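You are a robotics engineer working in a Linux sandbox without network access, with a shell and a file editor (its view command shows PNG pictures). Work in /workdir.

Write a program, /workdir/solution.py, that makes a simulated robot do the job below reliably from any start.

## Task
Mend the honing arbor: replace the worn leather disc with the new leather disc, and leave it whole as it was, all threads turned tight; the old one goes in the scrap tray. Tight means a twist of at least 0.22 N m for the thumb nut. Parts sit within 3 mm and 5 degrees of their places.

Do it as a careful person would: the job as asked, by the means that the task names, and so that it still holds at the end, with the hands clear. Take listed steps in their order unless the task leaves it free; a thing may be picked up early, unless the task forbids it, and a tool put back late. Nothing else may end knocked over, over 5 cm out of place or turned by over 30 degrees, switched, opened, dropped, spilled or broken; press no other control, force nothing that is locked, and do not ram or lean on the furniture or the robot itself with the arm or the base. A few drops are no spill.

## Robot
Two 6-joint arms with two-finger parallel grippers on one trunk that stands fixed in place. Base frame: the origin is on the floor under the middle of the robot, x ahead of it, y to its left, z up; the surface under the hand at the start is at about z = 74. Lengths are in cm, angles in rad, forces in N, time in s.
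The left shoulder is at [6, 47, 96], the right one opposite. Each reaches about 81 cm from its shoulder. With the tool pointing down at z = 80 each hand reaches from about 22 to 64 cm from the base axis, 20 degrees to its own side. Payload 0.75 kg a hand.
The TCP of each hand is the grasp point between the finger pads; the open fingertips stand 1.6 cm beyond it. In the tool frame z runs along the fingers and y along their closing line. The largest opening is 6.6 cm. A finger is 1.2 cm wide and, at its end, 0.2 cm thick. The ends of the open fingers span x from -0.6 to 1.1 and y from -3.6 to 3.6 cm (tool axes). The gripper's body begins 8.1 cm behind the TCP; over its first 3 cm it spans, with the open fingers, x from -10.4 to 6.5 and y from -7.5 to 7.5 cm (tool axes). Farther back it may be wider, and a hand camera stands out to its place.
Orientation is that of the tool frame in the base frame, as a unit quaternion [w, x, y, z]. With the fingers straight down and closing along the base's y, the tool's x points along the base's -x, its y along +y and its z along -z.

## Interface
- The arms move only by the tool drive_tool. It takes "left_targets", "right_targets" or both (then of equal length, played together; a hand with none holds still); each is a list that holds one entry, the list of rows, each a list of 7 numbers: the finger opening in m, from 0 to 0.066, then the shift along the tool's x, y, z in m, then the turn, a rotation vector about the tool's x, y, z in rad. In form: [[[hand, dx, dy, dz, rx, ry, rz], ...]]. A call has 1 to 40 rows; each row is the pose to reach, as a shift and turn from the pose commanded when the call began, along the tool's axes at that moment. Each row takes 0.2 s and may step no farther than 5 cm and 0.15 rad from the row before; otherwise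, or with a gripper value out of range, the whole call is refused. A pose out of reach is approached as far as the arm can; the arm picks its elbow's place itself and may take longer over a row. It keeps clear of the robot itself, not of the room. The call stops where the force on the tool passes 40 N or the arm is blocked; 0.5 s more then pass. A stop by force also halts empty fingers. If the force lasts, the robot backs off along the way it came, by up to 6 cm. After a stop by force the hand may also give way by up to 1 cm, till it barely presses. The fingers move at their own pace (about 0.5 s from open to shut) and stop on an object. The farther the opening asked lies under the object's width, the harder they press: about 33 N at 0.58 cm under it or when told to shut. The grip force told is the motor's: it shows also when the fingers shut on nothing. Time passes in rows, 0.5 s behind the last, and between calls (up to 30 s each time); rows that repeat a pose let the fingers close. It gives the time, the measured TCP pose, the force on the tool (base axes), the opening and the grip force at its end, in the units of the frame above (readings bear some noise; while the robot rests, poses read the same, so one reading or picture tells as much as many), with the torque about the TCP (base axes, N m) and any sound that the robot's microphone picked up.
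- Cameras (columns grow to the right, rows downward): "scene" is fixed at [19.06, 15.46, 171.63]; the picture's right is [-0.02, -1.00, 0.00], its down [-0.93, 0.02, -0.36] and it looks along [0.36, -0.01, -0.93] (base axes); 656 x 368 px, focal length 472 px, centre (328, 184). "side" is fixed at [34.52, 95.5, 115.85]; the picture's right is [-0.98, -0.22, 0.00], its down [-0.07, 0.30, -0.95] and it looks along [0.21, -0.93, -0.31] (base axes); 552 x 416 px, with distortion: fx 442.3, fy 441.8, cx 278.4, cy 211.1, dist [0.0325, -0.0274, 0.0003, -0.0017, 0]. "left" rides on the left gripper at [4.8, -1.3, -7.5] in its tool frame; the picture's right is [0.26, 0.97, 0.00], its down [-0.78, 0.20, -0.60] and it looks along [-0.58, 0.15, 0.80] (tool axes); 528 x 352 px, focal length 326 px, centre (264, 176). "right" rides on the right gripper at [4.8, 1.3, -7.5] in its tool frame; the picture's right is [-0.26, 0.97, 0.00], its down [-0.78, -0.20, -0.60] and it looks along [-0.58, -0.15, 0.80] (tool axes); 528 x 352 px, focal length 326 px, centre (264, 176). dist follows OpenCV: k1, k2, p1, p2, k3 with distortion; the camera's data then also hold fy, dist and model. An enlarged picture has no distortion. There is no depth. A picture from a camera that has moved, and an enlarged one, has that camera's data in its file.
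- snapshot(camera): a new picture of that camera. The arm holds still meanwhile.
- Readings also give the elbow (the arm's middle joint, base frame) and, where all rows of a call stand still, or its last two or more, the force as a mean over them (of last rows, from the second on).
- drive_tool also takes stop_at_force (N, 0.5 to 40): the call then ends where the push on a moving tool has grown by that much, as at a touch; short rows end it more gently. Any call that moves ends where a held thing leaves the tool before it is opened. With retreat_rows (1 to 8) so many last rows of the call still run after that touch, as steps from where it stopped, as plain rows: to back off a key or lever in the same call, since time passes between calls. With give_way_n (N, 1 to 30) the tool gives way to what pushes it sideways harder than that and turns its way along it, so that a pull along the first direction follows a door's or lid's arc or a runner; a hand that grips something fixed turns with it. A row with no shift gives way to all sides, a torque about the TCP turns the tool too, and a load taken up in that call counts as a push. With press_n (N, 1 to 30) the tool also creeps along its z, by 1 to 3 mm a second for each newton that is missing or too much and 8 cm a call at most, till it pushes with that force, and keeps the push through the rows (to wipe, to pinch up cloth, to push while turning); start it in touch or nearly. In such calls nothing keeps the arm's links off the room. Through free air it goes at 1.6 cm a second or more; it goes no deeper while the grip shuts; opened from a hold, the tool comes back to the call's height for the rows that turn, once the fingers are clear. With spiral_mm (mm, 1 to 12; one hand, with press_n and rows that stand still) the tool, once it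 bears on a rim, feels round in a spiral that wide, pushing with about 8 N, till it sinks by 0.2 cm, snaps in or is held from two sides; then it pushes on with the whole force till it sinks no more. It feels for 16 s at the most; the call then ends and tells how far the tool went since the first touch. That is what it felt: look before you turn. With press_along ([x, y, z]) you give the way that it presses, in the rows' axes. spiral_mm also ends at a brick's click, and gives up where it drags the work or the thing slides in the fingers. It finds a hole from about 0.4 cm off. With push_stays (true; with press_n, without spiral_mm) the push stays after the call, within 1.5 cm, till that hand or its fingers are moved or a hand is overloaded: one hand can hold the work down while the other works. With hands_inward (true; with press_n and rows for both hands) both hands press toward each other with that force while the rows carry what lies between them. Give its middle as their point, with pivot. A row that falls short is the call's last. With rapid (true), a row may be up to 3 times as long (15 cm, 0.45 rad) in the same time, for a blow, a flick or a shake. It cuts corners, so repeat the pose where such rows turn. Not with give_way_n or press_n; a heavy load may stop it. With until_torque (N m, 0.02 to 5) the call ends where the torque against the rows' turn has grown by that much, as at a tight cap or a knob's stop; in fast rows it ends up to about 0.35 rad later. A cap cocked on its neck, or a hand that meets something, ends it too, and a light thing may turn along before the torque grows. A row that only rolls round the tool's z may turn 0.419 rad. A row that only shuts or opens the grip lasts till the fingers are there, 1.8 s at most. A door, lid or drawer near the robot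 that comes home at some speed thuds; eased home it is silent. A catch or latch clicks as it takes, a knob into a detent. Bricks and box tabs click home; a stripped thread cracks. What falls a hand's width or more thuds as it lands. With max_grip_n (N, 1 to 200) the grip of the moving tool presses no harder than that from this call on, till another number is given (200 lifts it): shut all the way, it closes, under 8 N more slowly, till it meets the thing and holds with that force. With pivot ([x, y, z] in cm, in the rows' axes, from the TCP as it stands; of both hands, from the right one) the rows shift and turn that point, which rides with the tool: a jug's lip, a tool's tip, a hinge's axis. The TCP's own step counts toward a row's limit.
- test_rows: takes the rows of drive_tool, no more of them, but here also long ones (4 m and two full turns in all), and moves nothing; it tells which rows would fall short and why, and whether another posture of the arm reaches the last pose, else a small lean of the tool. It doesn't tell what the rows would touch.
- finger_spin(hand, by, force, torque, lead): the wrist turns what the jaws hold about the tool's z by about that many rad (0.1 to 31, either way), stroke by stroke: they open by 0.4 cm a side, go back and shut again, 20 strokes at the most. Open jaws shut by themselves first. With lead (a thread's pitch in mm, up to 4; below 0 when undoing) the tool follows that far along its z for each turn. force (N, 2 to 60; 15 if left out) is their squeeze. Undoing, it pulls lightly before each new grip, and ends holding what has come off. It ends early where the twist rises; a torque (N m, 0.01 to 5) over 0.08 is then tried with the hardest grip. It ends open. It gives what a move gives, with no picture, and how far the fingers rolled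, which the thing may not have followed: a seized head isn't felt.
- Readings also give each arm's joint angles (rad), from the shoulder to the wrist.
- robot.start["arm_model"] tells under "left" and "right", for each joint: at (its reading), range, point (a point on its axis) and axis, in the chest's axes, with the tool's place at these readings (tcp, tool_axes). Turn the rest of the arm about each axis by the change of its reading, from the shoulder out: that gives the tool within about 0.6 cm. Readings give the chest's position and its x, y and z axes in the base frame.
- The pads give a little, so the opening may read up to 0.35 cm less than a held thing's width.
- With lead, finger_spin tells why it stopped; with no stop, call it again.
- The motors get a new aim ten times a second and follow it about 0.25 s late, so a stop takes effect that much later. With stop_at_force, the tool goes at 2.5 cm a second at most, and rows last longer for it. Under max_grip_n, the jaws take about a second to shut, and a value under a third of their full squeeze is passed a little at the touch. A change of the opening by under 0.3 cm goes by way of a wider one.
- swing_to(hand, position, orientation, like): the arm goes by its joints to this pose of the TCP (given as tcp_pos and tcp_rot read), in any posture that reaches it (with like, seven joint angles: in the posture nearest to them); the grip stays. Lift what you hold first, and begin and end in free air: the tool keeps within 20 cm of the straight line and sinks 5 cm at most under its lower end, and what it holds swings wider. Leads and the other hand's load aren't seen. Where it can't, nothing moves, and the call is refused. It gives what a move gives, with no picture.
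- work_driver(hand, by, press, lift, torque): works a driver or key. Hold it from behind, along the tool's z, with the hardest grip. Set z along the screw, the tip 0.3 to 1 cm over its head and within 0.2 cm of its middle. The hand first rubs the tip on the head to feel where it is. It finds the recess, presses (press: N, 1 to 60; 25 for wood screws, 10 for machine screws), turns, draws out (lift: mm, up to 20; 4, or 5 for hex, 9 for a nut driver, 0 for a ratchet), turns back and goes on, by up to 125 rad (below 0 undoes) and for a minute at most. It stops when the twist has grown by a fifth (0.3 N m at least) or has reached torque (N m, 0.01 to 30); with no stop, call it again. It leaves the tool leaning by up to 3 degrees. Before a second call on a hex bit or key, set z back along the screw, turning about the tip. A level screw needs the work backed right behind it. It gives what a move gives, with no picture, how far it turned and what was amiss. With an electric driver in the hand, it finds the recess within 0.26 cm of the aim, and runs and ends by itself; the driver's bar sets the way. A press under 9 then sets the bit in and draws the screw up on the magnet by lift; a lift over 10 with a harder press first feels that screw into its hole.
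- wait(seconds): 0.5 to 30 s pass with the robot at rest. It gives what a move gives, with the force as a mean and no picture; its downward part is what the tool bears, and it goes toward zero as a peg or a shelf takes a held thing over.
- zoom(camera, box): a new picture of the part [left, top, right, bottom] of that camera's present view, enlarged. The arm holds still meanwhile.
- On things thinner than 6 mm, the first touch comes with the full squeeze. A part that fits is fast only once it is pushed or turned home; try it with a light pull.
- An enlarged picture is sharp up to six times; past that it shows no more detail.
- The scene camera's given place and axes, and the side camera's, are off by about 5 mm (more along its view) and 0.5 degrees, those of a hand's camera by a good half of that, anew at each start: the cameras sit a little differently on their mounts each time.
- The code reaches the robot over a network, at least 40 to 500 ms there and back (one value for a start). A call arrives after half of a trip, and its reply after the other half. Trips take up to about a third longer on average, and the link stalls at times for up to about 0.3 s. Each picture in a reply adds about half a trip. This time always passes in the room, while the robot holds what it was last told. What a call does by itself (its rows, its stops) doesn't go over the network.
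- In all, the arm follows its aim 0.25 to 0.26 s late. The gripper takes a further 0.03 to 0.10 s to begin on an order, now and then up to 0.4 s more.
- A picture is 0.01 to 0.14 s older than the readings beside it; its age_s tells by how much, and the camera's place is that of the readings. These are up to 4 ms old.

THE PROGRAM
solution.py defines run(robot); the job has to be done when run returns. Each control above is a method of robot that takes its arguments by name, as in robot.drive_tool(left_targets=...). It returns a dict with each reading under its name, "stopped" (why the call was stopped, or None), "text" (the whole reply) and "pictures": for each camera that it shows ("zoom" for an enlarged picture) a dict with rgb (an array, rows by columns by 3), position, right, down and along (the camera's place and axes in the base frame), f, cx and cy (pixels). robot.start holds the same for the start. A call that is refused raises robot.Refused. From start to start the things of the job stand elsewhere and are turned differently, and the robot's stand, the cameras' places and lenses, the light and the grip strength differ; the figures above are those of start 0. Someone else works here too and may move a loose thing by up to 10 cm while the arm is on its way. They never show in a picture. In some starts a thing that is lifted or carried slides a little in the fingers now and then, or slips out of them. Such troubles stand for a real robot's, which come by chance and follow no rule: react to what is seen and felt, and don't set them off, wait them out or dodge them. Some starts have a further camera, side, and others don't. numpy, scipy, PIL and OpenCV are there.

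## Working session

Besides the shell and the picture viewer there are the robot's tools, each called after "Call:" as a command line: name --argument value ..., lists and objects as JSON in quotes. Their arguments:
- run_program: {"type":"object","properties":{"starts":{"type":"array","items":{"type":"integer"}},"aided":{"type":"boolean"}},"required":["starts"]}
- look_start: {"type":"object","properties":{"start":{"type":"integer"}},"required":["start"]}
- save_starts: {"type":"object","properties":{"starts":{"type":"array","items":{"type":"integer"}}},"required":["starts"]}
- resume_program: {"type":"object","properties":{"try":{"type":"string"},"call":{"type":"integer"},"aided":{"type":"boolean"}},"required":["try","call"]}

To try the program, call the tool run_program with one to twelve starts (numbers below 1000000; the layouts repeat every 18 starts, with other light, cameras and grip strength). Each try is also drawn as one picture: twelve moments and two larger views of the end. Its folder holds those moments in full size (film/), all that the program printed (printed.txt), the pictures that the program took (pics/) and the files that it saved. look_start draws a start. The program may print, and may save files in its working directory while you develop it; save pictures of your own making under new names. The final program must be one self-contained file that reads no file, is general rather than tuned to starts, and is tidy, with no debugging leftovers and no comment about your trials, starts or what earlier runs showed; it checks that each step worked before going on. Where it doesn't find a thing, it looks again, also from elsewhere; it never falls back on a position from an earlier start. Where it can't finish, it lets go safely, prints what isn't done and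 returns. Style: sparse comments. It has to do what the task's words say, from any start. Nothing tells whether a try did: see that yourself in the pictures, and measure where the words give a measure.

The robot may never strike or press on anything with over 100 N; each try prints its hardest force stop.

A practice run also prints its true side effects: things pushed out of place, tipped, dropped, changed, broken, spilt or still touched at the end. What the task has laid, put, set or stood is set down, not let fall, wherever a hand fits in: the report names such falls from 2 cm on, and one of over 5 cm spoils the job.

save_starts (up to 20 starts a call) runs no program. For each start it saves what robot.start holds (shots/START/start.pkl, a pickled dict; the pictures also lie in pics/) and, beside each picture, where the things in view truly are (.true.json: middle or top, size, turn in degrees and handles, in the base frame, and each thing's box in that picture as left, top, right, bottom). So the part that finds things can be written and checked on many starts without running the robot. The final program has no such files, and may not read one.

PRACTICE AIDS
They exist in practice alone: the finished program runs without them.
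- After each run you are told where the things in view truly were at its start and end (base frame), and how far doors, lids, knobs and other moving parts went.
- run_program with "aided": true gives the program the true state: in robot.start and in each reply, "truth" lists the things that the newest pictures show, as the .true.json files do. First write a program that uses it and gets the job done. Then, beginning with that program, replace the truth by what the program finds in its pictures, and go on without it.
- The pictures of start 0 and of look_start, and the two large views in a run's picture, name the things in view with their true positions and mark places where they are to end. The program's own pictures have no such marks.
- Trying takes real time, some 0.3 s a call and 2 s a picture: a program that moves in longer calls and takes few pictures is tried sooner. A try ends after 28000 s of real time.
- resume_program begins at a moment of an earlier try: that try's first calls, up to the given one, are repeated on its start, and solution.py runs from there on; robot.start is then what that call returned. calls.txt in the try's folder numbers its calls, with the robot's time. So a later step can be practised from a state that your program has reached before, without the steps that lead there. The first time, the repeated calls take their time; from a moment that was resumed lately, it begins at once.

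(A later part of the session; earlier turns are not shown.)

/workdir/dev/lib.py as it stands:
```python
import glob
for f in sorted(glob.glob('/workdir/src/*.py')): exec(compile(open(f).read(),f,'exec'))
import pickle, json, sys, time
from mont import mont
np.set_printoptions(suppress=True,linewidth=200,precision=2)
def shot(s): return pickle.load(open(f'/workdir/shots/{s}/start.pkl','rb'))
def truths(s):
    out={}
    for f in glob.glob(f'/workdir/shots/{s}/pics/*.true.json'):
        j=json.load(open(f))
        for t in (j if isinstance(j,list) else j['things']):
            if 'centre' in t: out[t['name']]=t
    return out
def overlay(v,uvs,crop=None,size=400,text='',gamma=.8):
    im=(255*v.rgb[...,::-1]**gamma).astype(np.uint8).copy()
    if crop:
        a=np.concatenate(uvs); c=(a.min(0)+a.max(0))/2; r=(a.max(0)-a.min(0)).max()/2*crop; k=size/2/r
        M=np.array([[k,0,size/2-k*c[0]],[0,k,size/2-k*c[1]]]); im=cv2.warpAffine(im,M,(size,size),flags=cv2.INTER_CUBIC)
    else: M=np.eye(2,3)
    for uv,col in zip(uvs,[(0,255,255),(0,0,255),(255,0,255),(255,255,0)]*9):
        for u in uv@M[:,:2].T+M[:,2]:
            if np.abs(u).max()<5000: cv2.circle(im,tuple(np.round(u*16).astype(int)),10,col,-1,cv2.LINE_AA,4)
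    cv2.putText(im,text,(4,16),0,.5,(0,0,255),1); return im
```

Call:
run_program --starts '[108,109,110,115,116,117,118,119,121,122,123,125]' --aided true

```text
start 108: the program ran to its end; ended at 487 s after 264 calls; force stops 0; side effects: none; picture: runs/018_start108/film.png
truly, at the start (base frame, cm): arbor foot middle [48.3, 21.4, 81.5], turned -91.0 degrees; reeded disc middle [48.3, 21.4, 80.1], turned -91.0 degrees; brass spacer middle [48.3, 21.4, 81.8], turned -91.0 degrees; leather disc middle [44.0, 42.8, 75.6], turned 67.0 degrees; felt disc middle [48.3, 21.4, 85.5], turned -91.0 degrees; flange middle [48.3, 21.4, 86.9], turned -91.0 degrees; thumb nut middle [48.3, 21.4, 88.4], turned -91.0 degrees; worn leather disc middle [48.3, 21.4, 83.6], turned -91.0 degrees; scrap tray top [49.1, -1.3, 74.4], turned -104.0 degrees; scrap tray middle [49.1, -1.3, 75.7], turned -104.0 degrees
truly, at the end (base frame, cm): arbor foot middle [48.3, 21.6, 81.5], turned -90.0 degrees; reeded disc middle [48.3, 21.6, 80.1], turned -90.0 degrees; brass spacer middle [48.3, 21.5, 81.8], turned -90.0 degrees; leather disc middle [48.3, 21.6, 83.6], turned 83.0 degrees; felt disc middle [48.3, 21.6, 85.5], turned -63.0 degrees; flange middle [48.2, 21.6, 86.9], turned -90.0 degrees; thumb nut middle [48.3, 21.6, 88.4], turned 43.0 degrees; worn leather disc middle [49.0, -1.1, 75.4], turned -49.0 degrees; disc board middle [56.2, 45.5, 74.4], turned -83.0 degrees; orange t-shirt middle [54.1, 67.7, 78.3], its own corners (two of the hem, then the upper outer ends) [[55.0, 58.3, 74.4], [52.4, 68.7, 74.2], [66.9, 59.7, 75.1], [47.5, 61.2, 74.1]], the middle of its top edge [57.4, 78.7, 74.4], 12% lying open
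real 426 cpu 16 sim 487.0

start 109: the program ran to its end; ended at 511 s after 264 calls; force stops 0; side effects: none; picture: runs/018_start109/film.png
truly, at the start (base frame, cm): arbor foot middle [43.4, 12.3, 81.5], turned -61.0 degrees; reeded disc middle [43.4, 12.3, 80.1], turned -61.0 degrees; brass spacer middle [43.4, 12.3, 81.8], turned -61.0 degrees; leather disc middle [54.0, 40.4, 75.9], turned -35.0 degrees; felt disc middle [43.4, 12.3, 85.5], turned -61.0 degrees; flange middle [43.4, 12.3, 86.9], turned -61.0 degrees; thumb nut middle [43.4, 12.3, 88.4], turned -61.0 degrees; worn leather disc middle [43.4, 12.3, 83.6], turned -61.0 degrees; scrap tray top [49.9, -13.3, 74.4], turned -95.0 degrees; scrap tray middle [49.9, -13.3, 75.7], turned -95.0 degrees
truly, at the end (base frame, cm): arbor foot middle [43.4, 12.3, 81.5], turned -61.0 degrees; reeded disc middle [43.4, 12.3, 80.1], turned -61.0 degrees; brass spacer middle [43.4, 12.3, 81.8], turned -61.0 degrees; leather disc middle [43.4, 12.3, 83.6], turned -69.0 degrees; felt disc middle [43.4, 12.3, 85.5], turned -58.0 degrees; flange middle [43.4, 12.3, 86.9], turned -59.0 degrees; thumb nut middle [43.4, 12.3, 88.4], turned 64.0 degrees; worn leather disc middle [50.1, -13.4, 75.4], turned -128.0 degrees; scrap tray top [49.9, -13.3, 74.4], turned -95.0 degrees; disc board middle [53.3, 38.4, 74.4], turned -87.0 degrees; orange t-shirt middle [49.1, 62.7, 78.3], its own corners (two of the hem, then the upper outer ends) [[50.0, 53.3, 74.4], [47.4, 63.7, 74.2], [61.9, 54.7, 75.1], [42.5, 56.2, 74.1]], the middle of its top edge [52.4, 73.7, 74.4], 12% lying open; scrap tray middle [49.9, -13.3, 75.7], turned -95.0 degrees
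real 431 cpu 16 sim 510.6

start 110: the program ran to its end; ended at 504 s after 278 calls; force stops 0; side effects: none; picture: runs/018_start110/film.png
truly, at the start (base frame, cm): arbor foot middle [44.7, 21.6, 81.5], turned -89.0 degrees; reeded disc middle [44.7, 21.6, 80.1], turned -89.0 degrees; brass spacer middle [44.7, 21.6, 81.8], turned -89.0 degrees; leather disc middle [59.1, 15.9, 75.0], turned 6.0 degrees; felt disc middle [44.7, 21.6, 85.5], turned -89.0 degrees; flange middle [44.7, 21.6, 86.9], turned -89.0 degrees; thumb nut middle [44.7, 21.6, 88.4], turned -89.0 degrees; worn leather disc middle [44.7, 21.6, 83.6], turned -89.0 degrees; scrap tray top [55.1, -3.4, 74.4], turned -121.0 degrees; disc board middle [59.9, 42.0, 74.4], turned -84.0 degrees; scrap tray middle [55.1, -3.4, 75.7], turned -121.0 degrees
truly, at the end (base frame, cm): arbor foot middle [44.7, 21.7, 81.5], turned -89.0 degrees; reeded disc middle [44.7, 21.7, 80.1], turned -89.0 degrees; brass spacer middle [44.7, 21.7, 81.8], turned -89.0 degrees; leather disc middle [44.6, 21.7, 83.6], turned 34.0 degrees; felt disc middle [44.6, 21.7, 85.5], turned -93.0 degrees; flange middle [44.6, 21.7, 86.9], turned -88.0 degrees; thumb nut middle [44.7, 21.7, 88.4], turned 38.0 degrees; worn leather disc middle [55.2, -3.1, 75.4], turned -133.0 degrees; scrap tray top [55.1, -3.4, 74.4], turned -121.0 degrees; disc board middle [59.9, 42.0, 74.4], turned -84.0 degrees; orange t-shirt middle [54.1, 67.7, 78.3], its own corners (two of the hem, then the upper outer ends) [[55.0, 58.3, 74.4], [52.4, 68.7, 74.2], [66.9, 59.7, 75.1], [47.5, 61.2, 74.1]], the middle of its top edge [57.4, 78.7, 74.4], 12% lying open
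real 439 cpu 22 sim 504.2

start 115: the program ran to its end; ended at 554 s after 282 calls; force stops 0; side effects: none; picture: runs/018_start115/film.png
truly, at the start (base frame, cm): arbor foot middle [42.7, 10.9, 81.5], turned -88.0 degrees; reeded disc middle [42.7, 10.9, 80.1], turned -88.0 degrees; brass spacer middle [42.7, 10.9, 81.8], turned -88.0 degrees; leather disc middle [62.4, 15.7, 75.0], turned 108.0 degrees; felt disc middle [42.7, 10.9, 85.5], turned -88.0 degrees; flange middle [42.7, 10.9, 86.9], turned -88.0 degrees; thumb nut middle [42.7, 10.9, 88.4], turned -88.0 degrees; worn leather disc middle [42.7, 10.9, 83.6], turned -88.0 degrees; scrap tray top [49.1, -13.6, 74.4], turned -88.0 degrees; scrap tray middle [49.1, -13.6, 75.7], turned -88.0 degrees
truly, at the end (base frame, cm): arbor foot middle [42.7, 10.9, 81.5], turned -88.0 degrees; reeded disc middle [42.7, 10.8, 80.1], turned -89.0 degrees; brass spacer middle [42.7, 10.8, 81.8], turned -89.0 degrees; leather disc middle [42.7, 10.8, 83.6], turned -123.0 degrees; felt disc middle [42.7, 10.8, 85.5], turned -90.0 degrees; flange middle [42.7, 10.8, 86.9], turned -90.0 degrees; thumb nut middle [42.7, 10.9, 88.4], turned 57.0 degrees; worn leather disc middle [49.4, -13.7, 75.4], turned -157.0 degrees; scrap tray top [49.1, -13.6, 74.4], turned -88.0 degrees; disc board middle [54.5, 38.6, 74.4], turned -74.0 degrees; orange t-shirt middle [49.1, 62.7, 78.3], its own corners (two of the hem, then the upper outer ends) [[50.0, 53.3, 74.4], [47.4, 63.7, 74.2], [61.9, 54.7, 75.1], [42.5, 56.2, 74.1]], the middle of its top edge [52.4, 73.7, 74.4], 12% lying open; scrap tray middle [49.1, -13.6, 75.7], turned -88.0 degrees
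real 474 cpu 18 sim 554.4

start 116: the program ran to its end; ended at 568 s after 289 calls; force stops 0; side effects: none; picture: runs/018_start116/film.png
truly, at the start (base frame, cm): arbor foot middle [44.0, 14.7, 81.5], turned -91.0 degrees; reeded disc middle [44.0, 14.7, 80.1], turned -91.0 degrees; brass spacer middle [44.0, 14.7, 81.8], turned -91.0 degrees; leather disc middle [40.7, 31.6, 75.8], turned 48.0 degrees; felt disc middle [44.0, 14.7, 85.5], turned -91.0 degrees; flange middle [44.0, 14.7, 86.9], turned -91.0 degrees; thumb nut middle [44.0, 14.7, 88.4], turned -91.0 degrees; worn leather disc middle [44.0, 14.7, 83.6], turned -91.0 degrees; scrap tray top [50.9, -12.1, 74.4], turned -87.0 degrees; scrap tray middle [50.9, -12.1, 75.7], turned -87.0 degrees
truly, at the end (base frame, cm): arbor foot middle [43.5, 12.8, 81.5], turned -70.0 degrees; reeded disc middle [43.5, 12.8, 80.1], turned -70.0 degrees; brass spacer middle [43.5, 12.8, 81.8], turned -70.0 degrees; leather disc middle [43.5, 12.8, 83.6], turned 35.0 degrees; felt disc middle [43.5, 12.8, 85.5], turned -71.0 degrees; flange middle [43.5, 12.8, 86.9], turned -87.0 degrees; thumb nut middle [43.5, 12.8, 88.4], turned 45.0 degrees; worn leather disc middle [50.8, -11.9, 75.4], turned -170.0 degrees; scrap tray top [50.9, -12.1, 74.4], turned -87.0 degrees; disc board middle [52.3, 36.2, 74.4], turned -89.0 degrees; orange t-shirt middle [49.1, 62.7, 78.3], its own corners (two of the hem, then the upper outer ends) [[50.0, 53.3, 74.4], [47.4, 63.7, 74.2], [61.9, 54.7, 75.1], [42.5, 56.2, 74.1]], the middle of its top edge [52.4, 73.7, 74.4], 12% lying open; scrap tray middle [50.9, -12.1, 75.7], turned -87.0 degrees
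[59] Trouble: turning the nut stopped in row 8 (left hand): the held thing left the tool; the commanded pose is now
real 491 cpu 17 sim 568.0

start 117: the program ran to its end; ended at 330 s after 160 calls; force stops 3, the hardest at 40 N; side effects: none; picture: runs/018_start117/film.png
truly, at the start (base frame, cm): arbor foot middle [47.4, 4.5, 81.5], turned -60.0 degrees; reeded disc middle [47.4, 4.5, 80.1], turned -60.0 degrees; brass spacer middle [47.4, 4.5, 81.8], turned -60.0 degrees; leather disc middle [47.5, 35.6, 75.9], turned 117.0 degrees; felt disc middle [47.4, 4.5, 85.5], turned -60.0 degrees; flange middle [47.4, 4.5, 86.9], turned -60.0 degrees; thumb nut middle [47.4, 4.5, 88.4], turned -60.0 degrees; worn leather disc middle [47.4, 4.5, 83.6], turned -60.0 degrees; scrap tray top [54.4, -18.7, 74.4], turned -83.0 degrees; scrap tray middle [54.4, -18.7, 75.7], turned -83.0 degrees; disc board middle [56.5, 31.0, 74.4], turned -90.0 degrees
truly, at the end (base frame, cm): arbor foot middle [38.2, 4.5, 81.5], turned -68.0 degrees; reeded disc middle [38.2, 4.6, 80.1], turned -67.0 degrees; brass spacer middle [38.2, 4.5, 81.8], turned -68.0 degrees; leather disc middle [47.5, 35.6, 75.9], turned 117.0 degrees; felt disc middle [33.9, 31.5, 74.9], turned -47.0 degrees; flange middle [32.4, 16.5, 74.5], turned -70.0 degrees; thumb nut middle [40.3, 25.3, 74.9], turned 76.0 degrees; worn leather disc middle [38.2, 4.5, 83.6], turned -68.0 degrees; scrap tray top [54.4, -18.7, 74.4], turned -83.0 degrees; orange t-shirt middle [54.1, 57.7, 78.3], its own corners (two of the hem, then the upper outer ends) [[55.0, 48.3, 74.4], [52.4, 58.7, 74.2], [66.9, 49.7, 75.1], [47.5, 51.2, 74.1]], the middle of its top edge [57.4, 68.7, 74.4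], 12% lying open; disc board middle [56.5, 31.0, 74.4], turned -90.0 degrees; scrap tray middle [54.4, -18.7, 75.7], turned -83.0 degrees
[73] Trouble: the fingers missed the flange
[81] Trouble: the fingers missed the flange
[88] Trouble: the fingers missed the flange
[96] Trouble: the fingers missed the flange
[142] Trouble: the left arm stopped in row 5 (left hand): the force on the tool passed its limit at 40 N (the readin
[145] Trouble: the left arm stopped in row 6 (left hand): the force on the tool passed its limit at 40 N (the readin
[148] Trouble: the left arm stopped in row 6 (left hand): the force on the tool passed its limit at 40 N (the readin
[151] Trouble: the left arm stopped in row 5 (left hand): the arm was blocked; the commanded pose is now the measure
[154] Trouble: the left arm stopped in row 5 (left hand): the arm was blocked; the commanded pose is now the measure
[157] Trouble: the left arm stopped in row 4 (left hand): the held thing left the tool; the commanded pose is now th
[157] Not done: take off the worn leather disc; put on the new leather disc; put on the felt disc; put on the flange
real 296 cpu 18 sim 329.4

start 118: the program ran to its end; ended at 513 s after 282 calls; force stops 0; side effects: none; picture: runs/018_start118/film.png
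truly, at the start (base frame, cm): arbor foot middle [46.8, 7.4, 81.5], turned -43.0 degrees; reeded disc middle [46.8, 7.4, 80.1], turned -43.0 degrees; brass spacer middle [46.8, 7.4, 81.8], turned -43.0 degrees; leather disc middle [51.5, 22.8, 75.0], turned -102.0 degrees; felt disc middle [46.8, 7.4, 85.5], turned -43.0 degrees; flange middle [46.8, 7.4, 86.9], turned -43.0 degrees; thumb nut middle [46.8, 7.4, 88.4], turned -43.0 degrees; worn leather disc middle [46.8, 7.4, 83.6], turned -43.0 degrees; scrap tray top [55.5, -13.5, 74.4], turned -95.0 degrees; disc board middle [56.7, 37.3, 74.4], turned -80.0 degrees; scrap tray middle [55.5, -13.5, 75.7], turned -95.0 degrees
truly, at the end (base frame, cm): arbor foot middle [46.9, 7.6, 81.5], turned -42.0 degrees; reeded disc middle [46.9, 7.6, 80.1], turned -42.0 degrees; brass spacer middle [46.8, 7.5, 81.8], turned -42.0 degrees; leather disc middle [46.8, 7.5, 83.6], turned -117.0 degrees; felt disc middle [46.8, 7.5, 85.5], turned -42.0 degrees; flange middle [46.8, 7.5, 86.9], turned -41.0 degrees; thumb nut middle [46.9, 7.6, 88.4], turned 30.0 degrees; worn leather disc middle [55.6, -13.7, 75.4], turned -114.0 degrees; scrap tray top [55.5, -13.5, 74.4], turned -95.0 degrees; disc board middle [56.7, 37.3, 74.4], turned -80.0 degrees; orange t-shirt middle [54.1, 62.7, 78.3], its own corners (two of the hem, then the upper outer ends) [[55.0, 53.3, 74.4], [52.4, 63.7, 74.2], [66.9, 54.7, 75.1], [47.5, 56.2, 74.1]], the middle of its top edge [57.4, 73.7, 74.4], 12% lying open
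real 451 cpu 16 sim 513.3

start 119: the program ran to its end; ended at 597 s after 274 calls; force stops 0; side effects: hone nut on the floor; picture: runs/018_start119/film.png
truly, at the start (base frame, cm): arbor foot middle [57.1, 18.8, 81.5], turned -53.0 degrees; reeded disc middle [57.1, 18.8, 80.1], turned -53.0 degrees; brass spacer middle [57.1, 18.8, 81.8], turned -53.0 degrees; leather disc middle [42.2, 48.6, 75.9], turned 64.0 degrees; felt disc middle [57.1, 18.8, 85.5], turned -53.0 degrees; flange middle [57.1, 18.8, 86.9], turned -53.0 degrees; thumb nut middle [57.1, 18.8, 88.4], turned -53.0 degrees; worn leather disc middle [57.1, 18.8, 83.6], turned -53.0 degrees; scrap tray top [49.2, -2.5, 74.4], turned -92.0 degrees; scrap tray middle [49.2, -2.5, 75.7], turned -92.0 degrees
truly, at the end (base frame, cm): arbor foot middle [57.1, 18.8, 81.5], turned -53.0 degrees; reeded disc middle [57.1, 18.8, 80.1], turned -53.0 degrees; brass spacer middle [57.1, 18.8, 81.8], turned -53.0 degrees; leather disc middle [42.2, 48.6, 75.9], turned 64.0 degrees; felt disc middle [57.1, 18.8, 85.5], turned -53.0 degrees; flange middle [57.1, 18.8, 86.9], turned -53.0 degrees; thumb nut middle [85.3, -50.5, 1.7], turned 32.0 degrees; worn leather disc middle [57.1, 18.8, 83.6], turned -53.0 degrees; scrap tray top [49.2, -2.5, 74.4], turned -92.0 degrees; disc board middle [51.4, 46.6, 74.4], turned -90.0 degrees
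[64] Trouble: the fingers missed the thumb nut
[105] Trouble: the thumb nut is not to be found
[147] Trouble: the thumb nut is not to be found
[189] Trouble: the thumb nut is not to be found
[231] Trouble: the thumb nut is not to be found
[273] Trouble: the thumb nut is not to be found
[273] Not done: take off the thumb nut; take off the flange; take off the felt disc; take off the worn leather disc;
real 444 cpu 69 sim 596.7

start 121: the program ran to its end; ended at 580 s after 304 calls; force stops 0; side effects: none; picture: runs/018_start121/film.png
truly, at the start (base frame, cm): arbor foot middle [43.8, 6.6, 81.5], turned -47.0 degrees; reeded disc middle [43.8, 6.6, 80.1], turned -47.0 degrees; brass spacer middle [43.8, 6.6, 81.8], turned -47.0 degrees; leather disc middle [40.6, 39.7, 75.8], turned -46.0 degrees; felt disc middle [43.8, 6.6, 85.5], turned -47.0 degrees; flange middle [43.8, 6.6, 86.9], turned -47.0 degrees; thumb nut middle [43.8, 6.6, 88.4], turned -47.0 degrees; worn leather disc middle [43.8, 6.6, 83.6], turned -47.0 degrees; scrap tray top [49.0, -14.0, 74.4], turned -90.0 degrees; scrap tray middle [49.0, -14.0, 75.7], turned -90.0 degrees
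truly, at the end (base frame, cm): arbor foot middle [43.9, 6.8, 81.5], turned -46.0 degrees; reeded disc middle [43.9, 6.7, 80.1], turned -46.0 degrees; brass spacer middle [43.9, 6.7, 81.8], turned -46.0 degrees; leather disc middle [43.9, 6.7, 83.6], turned -28.0 degrees; felt disc middle [43.8, 6.8, 85.5], turned -45.0 degrees; flange middle [43.9, 6.8, 86.9], turned -45.0 degrees; thumb nut middle [43.9, 6.8, 88.4], turned 11.0 degrees; worn leather disc middle [49.3, -13.8, 75.4], turned -104.0 degrees; scrap tray top [49.0, -14.0, 74.4], turned -90.0 degrees; disc board middle [52.2, 40.7, 74.4], turned -90.0 degrees; orange t-shirt middle [49.1, 62.7, 78.3], its own corners (two of the hem, then the upper outer ends) [[50.0, 53.3, 74.4], [47.4, 63.7, 74.2], [61.9, 54.7, 75.1], [42.5, 56.2, 74.1]], the middle of its top edge [52.4, 73.7, 74.4], 12% lying open; scrap tray middle [49.0, -14.0, 75.7], turned -90.0 degrees
real 492 cpu 20 sim 580.4

start 122: the program ran to its end; ended at 508 s after 272 calls; force stops 0; side effects: none; picture: runs/018_start122/film.png
truly, at the start (base frame, cm): arbor foot middle [51.3, 11.5, 81.5], turned -126.0 degrees; reeded disc middle [51.3, 11.5, 80.1], turned -126.0 degrees; brass spacer middle [51.3, 11.5, 81.8], turned -126.0 degrees; leather disc middle [44.4, 32.8, 75.9], turned 21.0 degrees; felt disc middle [51.3, 11.5, 85.5], turned -126.0 degrees; flange middle [51.3, 11.5, 86.9], turned -126.0 degrees; thumb nut middle [51.3, 11.5, 88.4], turned -126.0 degrees; worn leather disc middle [51.3, 11.5, 83.6], turned -126.0 degrees; scrap tray top [50.8, -13.1, 74.4], turned -101.0 degrees; scrap tray middle [50.8, -13.1, 75.7], turned -101.0 degrees; disc board middle [52.3, 35.7, 74.4], turned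 -96.0 degrees
truly, at the end (base frame, cm): arbor foot middle [51.3, 11.6, 81.5], turned -126.0 degrees; reeded disc middle [51.3, 11.6, 80.1], turned -126.0 degrees; brass spacer middle [51.3, 11.5, 81.8], turned -127.0 degrees; leather disc middle [51.3, 11.6, 83.6], turned 3.0 degrees; felt disc middle [51.3, 11.6, 85.5], turned -126.0 degrees; flange middle [51.4, 11.6, 86.9], turned -98.0 degrees; thumb nut middle [51.3, 11.6, 88.4], turned -178.0 degrees; worn leather disc middle [51.1, -13.2, 75.4], turned 159.0 degrees; scrap tray top [50.8, -13.1, 74.4], turned -101.0 degrees; disc board middle [52.3, 35.7, 74.4], turned -96.0 degrees; orange t-shirt middle [49.1, 62.7, 78.3], its own corners (two of the hem, then the upper outer ends) [[50.0, 53.3, 74.4], [47.4, 63.7, 74.2], [61.9, 54.7, 75.1], [42.5, 56.2, 74.1]], the middle of its top edge [52.4, 73.7, 74.4], 12% lying open; scrap tray middle [50.8, -13.1, 75.7], turned -101.0 degrees
real 446 cpu 17 sim 507.6

start 123: the program ran to its end; ended at 620 s after 326 calls; force stops 0; side effects: none; picture: runs/018_start123/film.png
truly, at the start (base frame, cm): arbor foot middle [49.7, 11.8, 81.5], turned -79.0 degrees; reeded disc middle [49.7, 11.8, 80.1], turned -79.0 degrees; brass spacer middle [49.7, 11.8, 81.8], turned -79.0 degrees; leather disc middle [48.2, 32.1, 75.7], turned -101.0 degrees; felt disc middle [49.7, 11.8, 85.5], turned -79.0 degrees; flange middle [49.7, 11.8, 86.9], turned -79.0 degrees; thumb nut middle [49.7, 11.8, 88.4], turned -79.0 degrees; worn leather disc middle [49.7, 11.8, 83.6], turned -79.0 degrees; scrap tray top [54.6, -8.2, 74.4], turned -96.0 degrees; scrap tray middle [54.6, -8.2, 75.7], turned -96.0 degrees
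truly, at the end (base frame, cm): arbor foot middle [49.8, 12.1, 81.5], turned -77.0 degrees; reeded disc middle [49.8, 12.1, 80.1], turned -77.0 degrees; brass spacer middle [49.8, 12.1, 81.8], turned -77.0 degrees; leather disc middle [49.7, 12.1, 83.6], turned -137.0 degrees; felt disc middle [49.7, 12.1, 85.5], turned -78.0 degrees; flange middle [49.7, 12.1, 86.9], turned -21.0 degrees; thumb nut middle [49.8, 12.1, 88.4], turned 53.0 degrees; worn leather disc middle [54.4, -8.3, 75.4], turned -156.0 degrees; scrap tray top [54.6, -8.2, 74.4], turned -96.0 degrees; disc board middle [58.6, 43.4, 74.4], turned -86.0 degrees; orange t-shirt middle [54.1, 67.7, 78.3], its own corners (two of the hem, then the upper outer ends) [[55.0, 58.3, 74.4], [52.4, 68.7, 74.2], [66.9, 59.7, 75.1], [47.5, 61.2, 74.1]], the middle of its top edge [57.4, 78.7, 74.4], 12% lying open
[313] Trouble: the scrap tray is not to be found
real 536 cpu 23 sim 619.4

start 125: the program ran to its end; ended at 1601 s after 820 calls; force stops 0; side effects: none; picture: runs/018_start125/film.png
truly, at the start (base frame, cm): arbor foot middle [48.2, 9.1, 81.5], turned -120.0 degrees; reeded disc middle [48.2, 9.1, 80.1], turned -120.0 degrees; brass spacer middle [48.2, 9.1, 81.8], turned -120.0 degrees; leather disc middle [60.5, 28.5, 75.9], turned 77.0 degrees; felt disc middle [48.2, 9.1, 85.5], turned -120.0 degrees; flange middle [48.2, 9.1, 86.9], turned -120.0 degrees; thumb nut middle [48.2, 9.1, 88.4], turned -120.0 degrees; worn leather disc middle [48.2, 9.1, 83.6], turned -120.0 degrees; scrap tray top [55.5, -13.9, 74.4], turned -80.0 degrees; scrap tray middle [55.5, -13.9, 75.7], turned -80.0 degrees; disc board middle [56.5, 37.9, 74.4], turned -90.0 degrees
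truly, at the end (base frame, cm): arbor foot middle [48.3, 8.7, 81.5], turned -118.0 degrees; reeded disc middle [48.3, 8.7, 80.1], turned -114.0 degrees; brass spacer middle [48.3, 8.7, 81.8], turned -105.0 degrees; leather disc middle [48.2, 8.7, 83.6], turned 135.0 degrees; felt disc middle [48.2, 8.7, 85.5], turned -98.0 degrees; flange middle [56.4, -1.4, 74.5], turned -138.0 degrees; thumb nut middle [34.8, 30.7, 74.9], turned 1.0 degrees; worn leather disc middle [33.4, 1.2, 75.0], turned -136.0 degrees; scrap tray top [55.4, -14.2, 74.4], turned -79.0 degrees; scrap tray middle [55.4, -14.2, 75.7], turned -79.0 degrees; arbor leaflet middle [85.5, 11.7, 87.3], turned -89.0 degrees; disc board middle [56.5, 37.9, 74.4], turned -90.0 degrees; orange t-shirt middle [54.1, 62.7, 78.3], its own corners (two of the hem, then the upper outer ends) [[55.0, 53.3, 74.4], [52.4, 63.7, 74.2], [66.9, 54.7, 75.1], [47.5, 56.2, 74.1]], the middle of its top edge [57.4, 73.7, 74.4], 12% lying open
[72] Trouble: the fingers missed the flange
[79] Trouble: the fingers missed the flange
[88] Trouble: the fingers missed the flange
[97] Trouble: the fingers missed the flange
[109] Trouble: the fingers missed the flange
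[380] Trouble: the flange does not go over the spindle
[540] Trouble: the flange does not go over the spindle
[690] Trouble: the flange is not in its place
[761] Trouble: the flange is not to be found
 view = View(self.robot.snapshot(camera=self.name)["pictures"][self.name])
                ~~~~~~~~~~~~~~~~~~~^^^^^^^^^^^^^^^^^^
  File "solution.py", line 1449, in call
    if s.t > _LIMIT: raise SystemError('time limit')
                     ^^^^^^^^^^^^^^^^^^^^^^^^^^^^^^^
SystemError: time limit

real 2065 cpu 61 sim 1600.5
```

```bash
cd /workdir; ./nt 018_start117 0 160 'nudge|withdraw|search.*None|  turn' 190 | head -190
```

```text
[0 0s] == survey
[5 5s] search arbor [48.01 5.15 75.49] tilt [0. 0.] s 0.77 | true [47.4, 4.5, 81.5] y-60 t0
[6 10s] move l [41.6 11.5 96. ] err [-0.09 0.12 -0.09] lean 6 q [0. 1.32 -0.01]
[7 10s] loc arbor [46.99 3.82 75.2 ] tilt [0.9 3.7] s 0.95 | true [47.4, 4.5, 81.5] y-60 t0
[7 10s] skew [3.3 1.96 0. ] mount [-0.21 0.07 0.14] 0.7560229
[8 12s] move l [41. 11.6 96. ] err [0.03 0.01 -0.06] lean 3 q [0.06 1.34 -0.04]
[9 12s] loc arbor [47.37 5.26 74.88] tilt [-0.1 -0. ] s 0.97 | true [47.4, 4.5, 81.5] y-60 t0
[9 12s] skew [3.23 2.02 -0. ] mount [-0.21 0.07 0.14] 0.7560229
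[10 16s] move l [15.1 23.7 103. ] err [0.04 -0.06 0.13] lean 0 q [0.06 1.43 -0.05]
[12 20s] move l [22.5 28.2 103. ] err [-0.07 0.03 0.02] lean 0 q [0.06 1.43 -0.06]
[14 23s] move l [28.5 36.1 103. ] err [-0.07 0.05 0.06] lean 0 q [0.06 1.43 -0.05]
[16 23s] search new [46.41 37.28 75.46] tilt [0. 0.] s 0.86 | true [47.5, 35.6, 75.9] y117 t0
[16 23s] search new [46.81 36.83 75.2 ] tilt [0. 0.] s 1.00 | true [47.5, 35.6, 75.9] y117 t0
[16 23s] search new [47.05 35.92 73.89] tilt [0. 0.] s 0.97 | true [47.5, 35.6, 75.9] y117 t0
[16 23s] search tray [55.48 -16.02 74.63] tilt [0. 0.] s 0.91 | true [54.4, -18.7, 75.7] y-83 t0
[16 23s] search tray [56.03 -16.59 74.12] tilt [0. 0.] s 0.75 | true [54.4, -18.7, 75.7] y-83 t0
[16 23s] search tray [54.5 -18.93 73.46] tilt [0. 0.] s 1.00 | true [54.4, -18.7, 75.7] y-83 t0
[17 35s] move l [41.9 -0.6 94.4] err [0.02 0.03 -0.3 ] lean 6 q [0.05 1.57 0.12]
[18 35s] loc arbor [46.75 5.13 75.09] tilt [0.2 -0.4] s 0.90 | true [47.4, 4.5, 81.5] y-60 t0
[18 35s] == take_off nut
[19 38s] move l [41.3 -0.8 94.6] err [-0.12 0.1 -0.68] lean 5 q [0.05 1.57 0.12]
[20 38s] loc arbor [46.75 5.16 75.09] tilt [0.1 -0.5] s 0.91 | true [47.4, 4.5, 81.5] y-60 t0
[20 38s] loc arbor [46.72 5.17 75.09] tilt [-0.8 -0.8] s 0.71 | true [47.4, 4.5, 81.5] y-60 t0
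[20 38s] loc arbor [46.71 5.17 75.09] tilt [-2. -1.3] s 0.66 | true [47.4, 4.5, 81.5] y-60 t0
[20 38s] loc arbor [46.78 5.17 75.09] tilt [0.7 -0.4] s 0.70 | true [47.4, 4.5, 81.5] y-60 t0
[20 38s] loc arbor [46.78 5.18 75.09] tilt [0.7 -0.4] s 0.75 | true [47.4, 4.5, 81.5] y-60 t0
[20 38s] on_spindle nut True 0.000
[21 41s] move l [46.4 5.4 93.8] err [-0.04 -0.02 0.09] lean 3 q [0.06 1.57 -0.02]
[22 41s] loc arbor [47.05 4.94 75.03] tilt [0.3 -0.2] s 0.91 | true [47.4, 4.5, 81.5] y-60 t0
[23 44s] move l [47.1 4.9 90.8] err [0.01 0.02 -0.47] lean 2 q [0.06 1.54 -0.02]
[31 58s] trim [-0.02 0.03 -0.09]
[32 60s] grip 0.000 3.320
[33 62s] turn False -2.883 rise 0.069 twist -0.091 w 3.230
[34 67s] trim [0.05 -0.06 0.16]
[35 69s] grip 0.000 3.360
[36 73s] turn False -2.885 rise 0.207 twist -0.057 w 3.330
[37 77s] trim [-0.05 -0.09 0.07]
[38 78s] grip 0.000 3.380
[39 82s] turn False -2.890 rise 0.345 twist -0.064 w 3.330
[40 86s] trim [-0.07 -0.09 0.03]
[41 88s] grip 0.000 3.320
[42 92s] turn False -2.885 rise 0.483 twist -0.090 w 3.280
[43 96s] trim [-0.04 -0.05 -0.2 ]
[44 98s] grip 0.000 3.270
[45 102s] turn False -2.890 rise 0.622 twist -0.046 w 3.270
[46 106s] trim [-0.03 -0.07 -0.06]
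[47 108s] grip 0.000 3.270
[48 112s] turn False -2.887 rise 0.760 twist -0.056 w 3.270
[51 119s] trim [0.07 -0.09 0.12]
[52 121s] grip 0.000 3.290
[53 125s] turn False -2.882 rise 0.898 twist -0.075 w 3.280
[54 130s] trim [0.04 -0.05 -0.19]
[55 131s] grip 0.000 3.240
[56 134s] turn False 0.014 rise 0.900 twist -0.010 w 3.250
[58 138s] move l [47.1 4.8 93.6] err [-0.04 0.03 0.19] lean 4 q [0.06 1.59 -0. ]
[59 138s] loc nut [47.01 4.91 91.71] tilt [-2.4 5.9] s 0.92 | true [47.2, 4.8, 91.6] y72 t7
[59 138s] == park left
[60 143s] move l [33.6 24.2 81.1] err [0.09 -0.12 0.2 ] lean 3 q [0.03 0.78 -0.03]
[61 143s] loc nut [33.6 24.36 79.2 ] tilt [-1.3 1.4] s 0.92 | true [33.8, 24.4, 79.3] y76 t2
[61 143s] == set_down left
[62 147s] move l [33.6 24.2 75.5] err [0.25 -0.26 1.21] lean 4 q [0.03 0.68 -0.02]
[63 148s] grip 6.600 6.570
[64 151s] move l [32. 25.4 81.5] err [0.12 -0.13 0.25] lean 4 q [0.02 0.77 -0.01]
[65 151s] recognise nut [33.81 24.52 74.74] tilt [-1.1 -0.5] s 0.99 | true [33.9, 24.3, 74.9] y76 t0
[65 151s] == take_off flange
[66 156s] move l [41.6 -0.9 94.6] err [0. -0.02 -0.26] lean 6 q [0.05 1.55 0.12]
[67 156s] loc arbor [46.49 5.12 75.09] tilt [0.4 -0.4] s 0.87 | true [47.1, 4.5, 81.5] y-63 t0
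[67 156s] loc arbor [46.37 5.06 75.09] tilt [-2.5 -0.7] s 0.62 | true [47.1, 4.5, 81.5] y-63 t0
[67 156s] loc arbor [46.47 5.1 75.09] tilt [0.5 -0.3] s 0.68 | true [47.1, 4.5, 81.5] y-63 t0
[67 156s] on_spindle flange True 0.000
[68 159s] move l [46.6 5.2 93.7] err [-0.15 0.06 0.16] lean 3 q [0.06 1.55 -0.02]
[69 159s] loc arbor [46.72 4.87 75.16] tilt [0.4 -0.3] s 0.92 | true [47.1, 4.5, 81.5] y-63 t0
[70 162s] move l [46.9 4.7 89.6] err [0.02 -0.06 0.23] lean 4 q [0.06 1.46 -0.02]
[71 164s] trim [-0.02 0.03 -0.13]
[72 166s] grip 0.000 0.880
[73 167s] grip 6.600 6.640
[73 167s] PRINT Trouble: the fingers missed the flange
[73 167s] == take_off flange
[74 170s] move l [41.3 -1. 94.6] err [0.18 -0.14 1.37] lean 8 q [0.05 1.57 0.13]
[75 170s] loc arbor [46.44 5.11 75.09] tilt [0.4 -0.4] s 0.91 | true [47.1, 4.5, 81.5] y-63 t0
[75 170s] loc arbor [46.36 5.08 75.09] tilt [-1.4 -0.6] s 0.58 | true [47.1, 4.5, 81.5] y-63 t0
[75 170s] loc arbor [46.45 5.09 75.09] tilt [1.2 -0. ] s 0.60 | true [47.1, 4.5, 81.5] y-63 t0
[75 170s] on_spindle flange True 0.000
[76 173s] move l [46.4 5.2 93.9] err [-0.07 0.07 -0.08] lean 3 q [0.06 1.56 -0.02]
[77 173s] loc arbor [46.77 4.88 75.14] tilt [0.4 -0.3] s 0.90 | true [47.1, 4.5, 81.5] y-63 t0
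[78 176s] move l [47. 4.7 89.6] err [-0.02 0.04 -0.28] lean 3 q [0.06 1.45 -0.02]
[79 178s] trim [-0. -0.02 -0.08]
[80 180s] grip 0.000 0.910
[81 182s] grip 6.600 6.600
[81 182s] PRINT Trouble: the fingers missed the flange
[81 182s] == take_off flange
[82 185s] move l [41.3 -1. 94.6] err [-0.08 -0.07 0.69] lean 7 q [0.05 1.57 0.12]
[83 185s] loc arbor [46.48 5.14 75.09] tilt [0.4 -0.4] s 0.91 | true [47.1, 4.5, 81.5] y-63 t0
[83 185s] loc arbor [46.39 5.1 75.09] tilt [-1.4 -0.6] s 0.59 | true [47.1, 4.5, 81.5] y-63 t0
[83 185s] loc arbor [46.44 5.11 75.09] tilt [0.5 -0.3] s 0.67 | true [47.1, 4.5, 81.5] y-63 t0
[83 185s] on_spindle flange True 0.000
[84 188s] move l [46.5 5.2 93.8] err [-0.1 -0.03 0.62] lean 4 q [0.06 1.56 -0.01]
[85 188s] loc arbor [46.7 4.91 75.15] tilt [0.5 -0.3] s 0.94 | true [47.1, 4.5, 81.5] y-63 t0
[86 192s] move l [47. 4.7 89.6] err [-0.06 -0.02 -0.01] lean 3 q [0.06 1.45 -0.02]
[86 192s] trim [-0.07 -0.01 -0.01]
[87 193s] grip 0.000 0.910
[88 195s] grip 6.600 6.610
[88 195s] PRINT Trouble: the fingers missed the flange
[88 195s] == take_off flange
[89 198s] move l [41.3 -0.9 94.6] err [0.02 -0. 0.44] lean 7 q [0.05 1.56 0.13]
[90 198s] loc arbor [46.5 5.12 75.09] tilt [0.3 -0.4] s 0.88 | true [47.1, 4.5, 81.5] y-63 t0
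[90 198s] loc arbor [46.41 5.09 75.09] tilt [-1.5 -0.6] s 0.56 | true [47.1, 4.5, 81.5] y-63 t0
[90 198s] loc arbor [46.47 5.12 75.09] tilt [0.5 -0.4] s 0.70 | true [47.1, 4.5, 81.5] y-63 t0
[90 198s] on_spindle flange True 0.000
[91 201s] move l [46.5 5.2 93.9] err [-0.05 -0.05 0.17] lean 4 q [0.06 1.56 -0.02]
[92 201s] loc arbor [46.71 4.89 75.18] tilt [0.5 -0.3] s 0.90 | true [47.1, 4.5, 81.5] y-63 t0
[93 204s] move l [47. 4.7 89.6] err [-0.09 0.03 -0.02] lean 3 q [0.06 1.45 -0.02]
[94 206s] trim [-0.03 0.03 0.1 ]
[95 208s] grip 0.000 0.930
[96 209s] grip 6.600 6.610
[96 209s] PRINT Trouble: the fingers missed the flange
[96 209s] == take_off flange
[97 212s] move l [41.3 -1. 94.6] err [0.11 -0.13 -0.24] lean 6 q [0.05 1.56 0.13]
[98 212s] loc arbor [46.49 5.1 75.09] tilt [0.3 -0.4] s 0.88 | true [47.1, 4.5, 81.5] y-63 t0
[98 212s] loc arbor [46.4 5.08 75.09] tilt [-1.5 -0.7] s 0.56 | true [47.1, 4.5, 81.5] y-63 t0
[98 212s] loc arbor [46.45 5.08 75.09] tilt [0.4 -0.3] s 0.66 | true [47.1, 4.5, 81.5] y-63 t0
[98 212s] on_spindle flange True 0.000
[99 215s] move l [46.5 5.2 93.9] err [-0.11 0.1 0.25] lean 3 q [0.06 1.56 -0.02]
[100 215s] loc arbor [46.7 4.91 75.16] tilt [0.5 -0.3] s 0.92 | true [47.1, 4.5, 81.5] y-63 t0
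[101 219s] move l [46.9 4.7 89.6] err [-0.01 -0.06 -0.26] lean 3 q [0.06 1.44 -0.02]
[103 222s] trim [0.01 -0.04 -0.11]
[104 224s] grip 0.000 3.570
[105 226s] move l [46.8 4.5 93.3] err [0.07 0.01 0.11] lean 3 q [0.06 1.6 -0.01]
[106 226s] loc flange [46.93 4.68 91.5 ] tilt [0.2 -0.5] s 0.98 | true [47.1, 4.4, 91.0] y-64 t0
[106 226s] == park left
[107 232s] move l [32. 16.9 80.9] err [0.04 -0.16 0.24] lean 4 q [0.1 0.7 -0.11]
[108 232s] loc flange [32.07 16.82 79.25] tilt [-0.1 0.3] s 0.98 | true [32.2, 16.7, 78.8] y-69 t1
[108 232s] == set_down left
[109 235s] move l [31.9 16.9 75.4] err [0.33 -0.39 1.12] lean 5 q [0.13 0.55 -0.14]
[110 237s] grip 6.600 6.570
[111 240s] move l [30.6 18.5 81.1] err [0.11 -0.08 0.17] lean 5 q [0.11 0.63 -0.12]
[112 240s] recognise flange [32.43 16.94 74.96] tilt [-0.9 -0. ] s 1.00 | true [32.4, 16.5, 74.5] y-70 t0
[112 240s] == take_off felt
[113 244s] move l [41.3 -1. 94.6] err [0.14 0.05 -0.09] lean 6 q [0.05 1.56 0.12]
[114 244s] loc arbor [46.46 5.09 75.09] tilt [0.5 -0.3] s 0.94 | true [47.1, 4.5, 81.5] y-63 t0
[114 244s] loc arbor [46.45 5.06 75.09] tilt [0.4 -0.2] s 0.62 | true [47.1, 4.5, 81.5] y-63 t0
[114 244s] loc arbor [46.46 5.08 75.09] tilt [0.5 -0.4] s 0.61 | true [47.1, 4.5, 81.5] y-63 t0
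[114 244s] on_spindle felt True 0.000
[115 247s] move l [46.5 5.2 93.9] err [-0.04 0. 0.21] lean 4 q [0.06 1.56 -0.02]
[116 247s] loc arbor [46.7 4.89 75.21] tilt [0.5 -0.3] s 0.94 | true [47.1, 4.5, 81.5] y-63 t0
[117 251s] move l [46.9 4.7 88.1] err [-0.02 0.04 -0.17] lean 3 q [0.06 1.4 -0.02]
[118 252s] trim [-0.04 -0.01 -0.06]
[119 254s] grip 0.000 4.530
[120 258s] move l [46.8 4.6 93.9] err [0.08 -0.01 -0.51] lean 3 q [0.06 1.6 -0.01]
[121 258s] loc felt [46.91 4.75 90.82] tilt [0.6 -0.6] s 1.00 | true [47.1, 4.5, 90.6] y-62 t0
[121 258s] == park left
[122 263s] move l [33.5 31.9 81.4] err [0.21 -0.09 0.18] lean 4 q [0.11 0.58 -0.12]
[123 263s] loc felt [33.74 31.91 79.18] tilt [-0.5 0.1] s 1.00 | true [33.9, 31.7, 79.2] y-47 t2
[123 263s] == set_down left
[124 267s] move l [33.5 31.9 75.9] err [0.33 -0.2 1.17] lean 5 q [0.17 0.41 -0.18]
[125 268s] grip 6.600 6.590
[126 271s] move l [31.6 32.9 81.4] err [0.26 -0.22 0.26] lean 6 q [0.13 0.52 -0.15]
[127 271s] recognise felt [33.77 32.07 74.91] tilt [0.3 -1.4] s 0.99 | true [33.9, 31.5, 74.9] y-47 t0
[127 271s] == take_off worn
[128 276s] move l [41.3 -1. 94.6] err [0.11 0.02 0.05] lean 6 q [0.05 1.57 0.13]
[129 276s] loc arbor [46.46 5.06 75.09] tilt [0.2 -0.3] s 0.91 | true [47.1, 4.5, 81.5] y-63 t0
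[129 276s] loc arbor None | true [47.1, 4.5, 81.5] y-63 t0
[129 276s] loc arbor [46.47 5.06 75.09] tilt [0.6 -0.3] s 0.72 | true [47.1, 4.5, 81.5] y-63 t0
[129 276s] on_spindle worn True 0.000
[130 279s] move l [46.4 5.1 93.9] err [-0.02 0.04 -0.04] lean 3 q [0.06 1.55 -0.02]
[131 279s] loc arbor [46.72 4.88 75.13] tilt [0.2 -0.2] s 0.92 | true [47.1, 4.5, 81.5] y-63 t0
[132 284s] move l [46.9 4.7 86.1] err [-0.11 0.03 0.11] lean 3 q [0.06 1.35 -0.03]
[138 294s] trim [0.02 0.01 0.04]
[139 296s] grip 0.000 5.330
[140 299s] move l [46.7 4.6 93.9] err [-0.38 0.48 -3.49] lean 1 q [0.06 1.6 -0.02]
[141 299s] loc worn None | true [46.7, 4.9, 85.0] y-64 t0
[141 299s] loc worn None | true [46.7, 4.9, 85.0] y-64 t0
[141 299s] == park left
[142 302s] STOP drive_tool stopped in row 5 (left hand): the force on the tool passed its limit at 40 N (the readings are from after the stop); the commanded pose is now the measured one
[142 302s] PRINT Trouble: the left arm stopped in row 5 (left hand): the force on the tool passed its limit at 40 N (the readings are from after the stop); the commanded pose is now the meas
[142 302s] == take_off worn
[143 302s] loc worn None | true [44.2, 4.8, 83.6] y-65 t0
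[143 302s] loc worn None | true [44.2, 4.8, 83.6] y-65 t0
[143 302s] == park left
[145 306s] STOP drive_tool stopped in row 6 (left hand): the force on the tool passed its limit at 40 N (the readings are from after the stop); the commanded pose is now the measured one
[145 306s] PRINT Trouble: the left arm stopped in row 6 (left hand): the force on the tool passed its limit at 40 N (the readings are from after the stop); the commanded pose is now the meas
[145 306s] == take_off worn
[146 306s] loc worn None | true [43.0, 5.4, 83.6] y-66 t0
[146 306s] loc worn None | true [43.0, 5.4, 83.6] y-66 t0
[146 306s] == park left
[148 310s] STOP drive_tool stopped in row 6 (left hand): the force on the tool passed its limit at 40 N (the readings are from after the stop); the commanded pose is now the measured one
[148 310s] PRINT Trouble: the left arm stopped in row 6 (left hand): the force on the tool passed its limit at 40 N (the readings are from after the stop); the commanded pose is now the meas
[148 310s] == take_off worn
[149 310s] loc worn None | true [41.6, 5.1, 83.6] y-69 t0
[149 310s] loc worn None | true [41.6, 5.1, 83.6] y-69 t0
```

```bash
cd /workdir; grep -h -m1 skew runs/01[3-8]_*/notes.txt | sed 's/.*mount//' | paste - - - ; for s in 117 119 125; do grep skew runs/018_start$s/notes.txt; done; ls runs/018_start117/pics | head; cat dev/pp.py dev/show.py
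```

```text
 [-0.25 0.32 0. ] 1.0	 [-0.09 -0.1 -0.44] 1.0	 [-0.17 0.31 -0.01] 1.0
 [0.45 0.02 -0.3 ] 1.0	 [-0.08 -0.12 -0.13] 1.0	 [0.45 -0.01 -0.31] 1.0
 [-0.17 0.01 0.25] 0.98247635	 [-0.29 0.04 0.16] 1.0	 [0.29 -0.24 -0.31] 1.0
 [-0.37 -0.15 0.6 ] 1.0	 [-0.03 -0.17 0.13] 1.0	 [-0.05 0.15 0.4 ] 1.0
 [0.2 0.15 -0.36] 1.0	 [-0.24 0.08 0.08] 1.0	 [-0.03 -0. -0.05] 1.0
 [-0.51 -0.32 -0.05] 0.9861111	 [0.38 0.15 0.13] 1.0	 [-0.29 0.04 0.16] 1.0
 [-0.07 -0.32 0.05] 0.9861111	 [-0.25 0.32 0. ] 1.0	 [-0.09 -0.1 -0.44] 1.0
 [0.29 -0.24 -0.31] 1.0	 [-0.03 -0.16 0.13] 1.0	 [-0.24 0.08 0.08] 1.0
 [-0.51 -0.32 -0.05] 0.9861111	 [0.38 0.15 0.13] 1.0	 [-0.07 -0.32 0.05] 0.9861111
 [-0.25 0.32 0. ] 1.0	 [-0.09 -0.1 -0.44] 1.0	 [-0.17 0.31 -0.01] 1.0
 [0.45 0.02 -0.3 ] 1.0	 [-0.09 -0.12 -0.13] 1.0	 [0.45 -0.01 -0.31] 1.0
 [-0.17 0.01 0.25] 0.98189247	 [-0.07 -0.32 0.05] 0.9861111	 [-0.25 0.32 0. ] 1.0
 [-0.09 -0.1 -0.44] 1.0	 [-0.17 0.31 -0.01] 1.0	 [0.45 0.02 -0.3 ] 1.0
 [-0.09 -0.12 -0.13] 1.0	 [0.45 -0.01 -0.31] 1.0	 [-0.17 0.01 0.25] 0.98190415
 [-0.21 0.23 0.04] 1.0	 [-0.26 0.01 0.45] 1.0	 [-0.1 -0.06 0.19] 0.9861111
 [-0.01 0.05 0.35] 1.0	 [-0.06 -0.01 0.11] 0.9861111	 [-0.21 0.07 0.14] 0.7560229
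 [0.28 -0.03 -0.29] 1.0	 [0.43 0.02 -0.29] 1.0	 [-0.05 -0.04 -0.15] 1.0
 [-0.07 0.06 0.38] 1.0	 [-0.01 -0.28 -0.1 ] 1.0	 [0. 0. 0.] 0.000
[7 10s] skew [3.3 1.96 0. ] mount [-0.21 0.07 0.14] 0.7560229
[9 12s] skew [3.23 2.02 -0. ] mount [-0.21 0.07 0.14] 0.7560229
[7 10s] skew [1.57 1.85 -0. ] mount [0.43 0.02 -0.29] 1.0
[9 13s] skew [1.56 1.76 0. ] mount [0.43 0.02 -0.29] 1.0
[7 9s] skew [0.05 1.78 -0. ] mount [0. 0. 0.] 0.000
[9 11s] skew [0.05 1.84 -0. ] mount [0. 0. 0.] 0.000
[745 1403s] skew [0.52 2.42 -0. ] mount [-0.06 0.12 -0.1 ] 1.0
000_left.json
000_left.png
000_right.json
000_right.png
000_scene.json
000_scene.png
000_side.json
000_side.png
001_left.json
001_left.png
# usage: pp.py RUN:N[:crop] ...
from show import *
ims=[]
for a in sys.argv[1:]:
    run,i=a.split(':')[:2]; i=int(i); run=run.replace('_','_start'); P,_=pics(run); i=min(k for k in P if k>=i); ns=[n for n in notes(run) if n['n']==i and len(n['uv'])]
    v=View(dict(P[i],rgb=cv2.imread(P[i]['file'])[...,::-1]))
    ims.append(overlay(v,[n['uv'] for n in ns],None,300,f'{run[9:]}:{i} '+' '.join(f"{n['thing'][:3]} {n['score']*n['ok']:.2f}" for n in ns)))
mont(ims,'/workdir/dev/m.png',min(len(ims),3 if len(ims)!=4 else 2),1 if len(ims)<7 else .8)
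# usage: show.py RUN [lo hi] [thing-substring] [crop]
from lib import *
import os
def pics(run):
    start,log=pickle.load(open(f'/workdir/runs/{run}/log.pkl','rb'))
    files=sorted((f for f in glob.glob(f'/workdir/runs/{run}/pics/*.png') if not os.path.basename(f).startswith('000')),key=lambda f:int(os.path.basename(f).split('_')[0]))
    idx=[i+1 for i,(n,k,r) in enumerate(log) if r['pictures']]
    assert len(idx)==len(files),(len(idx),len(files))
    return {i:dict(list(log[i-1][2]['pictures'].values())[0],file=f) for i,f in zip(idx,files)},log
def notes(run): return pickle.load(open(f'/workdir/runs/{run}/notes.pkl','rb'))
def view_of(P,n):
    p=P[n['n']]; v=View(dict(p,rgb=cv2.imread(p['file'])[...,::-1])); v.camera=Pose(*n['cam'])
    v.clear=np.unpackbits(n['clear'])[:v.clear.size].reshape(v.clear.shape); return v
THINGS={t.name:t for t in (ARBOR,TRAY,WORN,NEW,FELT,FLANGE,NUT)}
if __name__=='__main__':
    ims=[]; lo,hi=int(sys.argv[2]),int(sys.argv[3]); sub=sys.argv[4] if len(sys.argv)>4 else ''; crop=float(sys.argv[5]) if len(sys.argv)>5 else None
    for run in sys.argv[1].split(','):
        P,_=pics(run); N=[n for n in notes(run) if lo<=n['n']<=hi and sub in n['thing']]
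        for i in sorted({n['n'] for n in N}|({i for i in P if lo<=i<=hi} if not sub else set())):
            ns=[n for n in N if n['n']==i and len(n['uv'])]
            if crop and not ns: continue
            v=View(dict(P[i],rgb=cv2.imread(P[i]['file'])[...,::-1]))
            ims.append(overlay(v,[n['uv'] for n in ns],crop,300,f'{run[9:]}:{i} '+' '.join(f"{n['thing'][:3]} {n['score']*n['ok']:.2f}" for n in ns)))
    print(len(ims)); ims=ims[:20 if crop else 12]
    mont(ims,'/workdir/dev/m.png',min(len(ims),5 if crop else 3),1 if crop or len(ims)<7 else .8)
```

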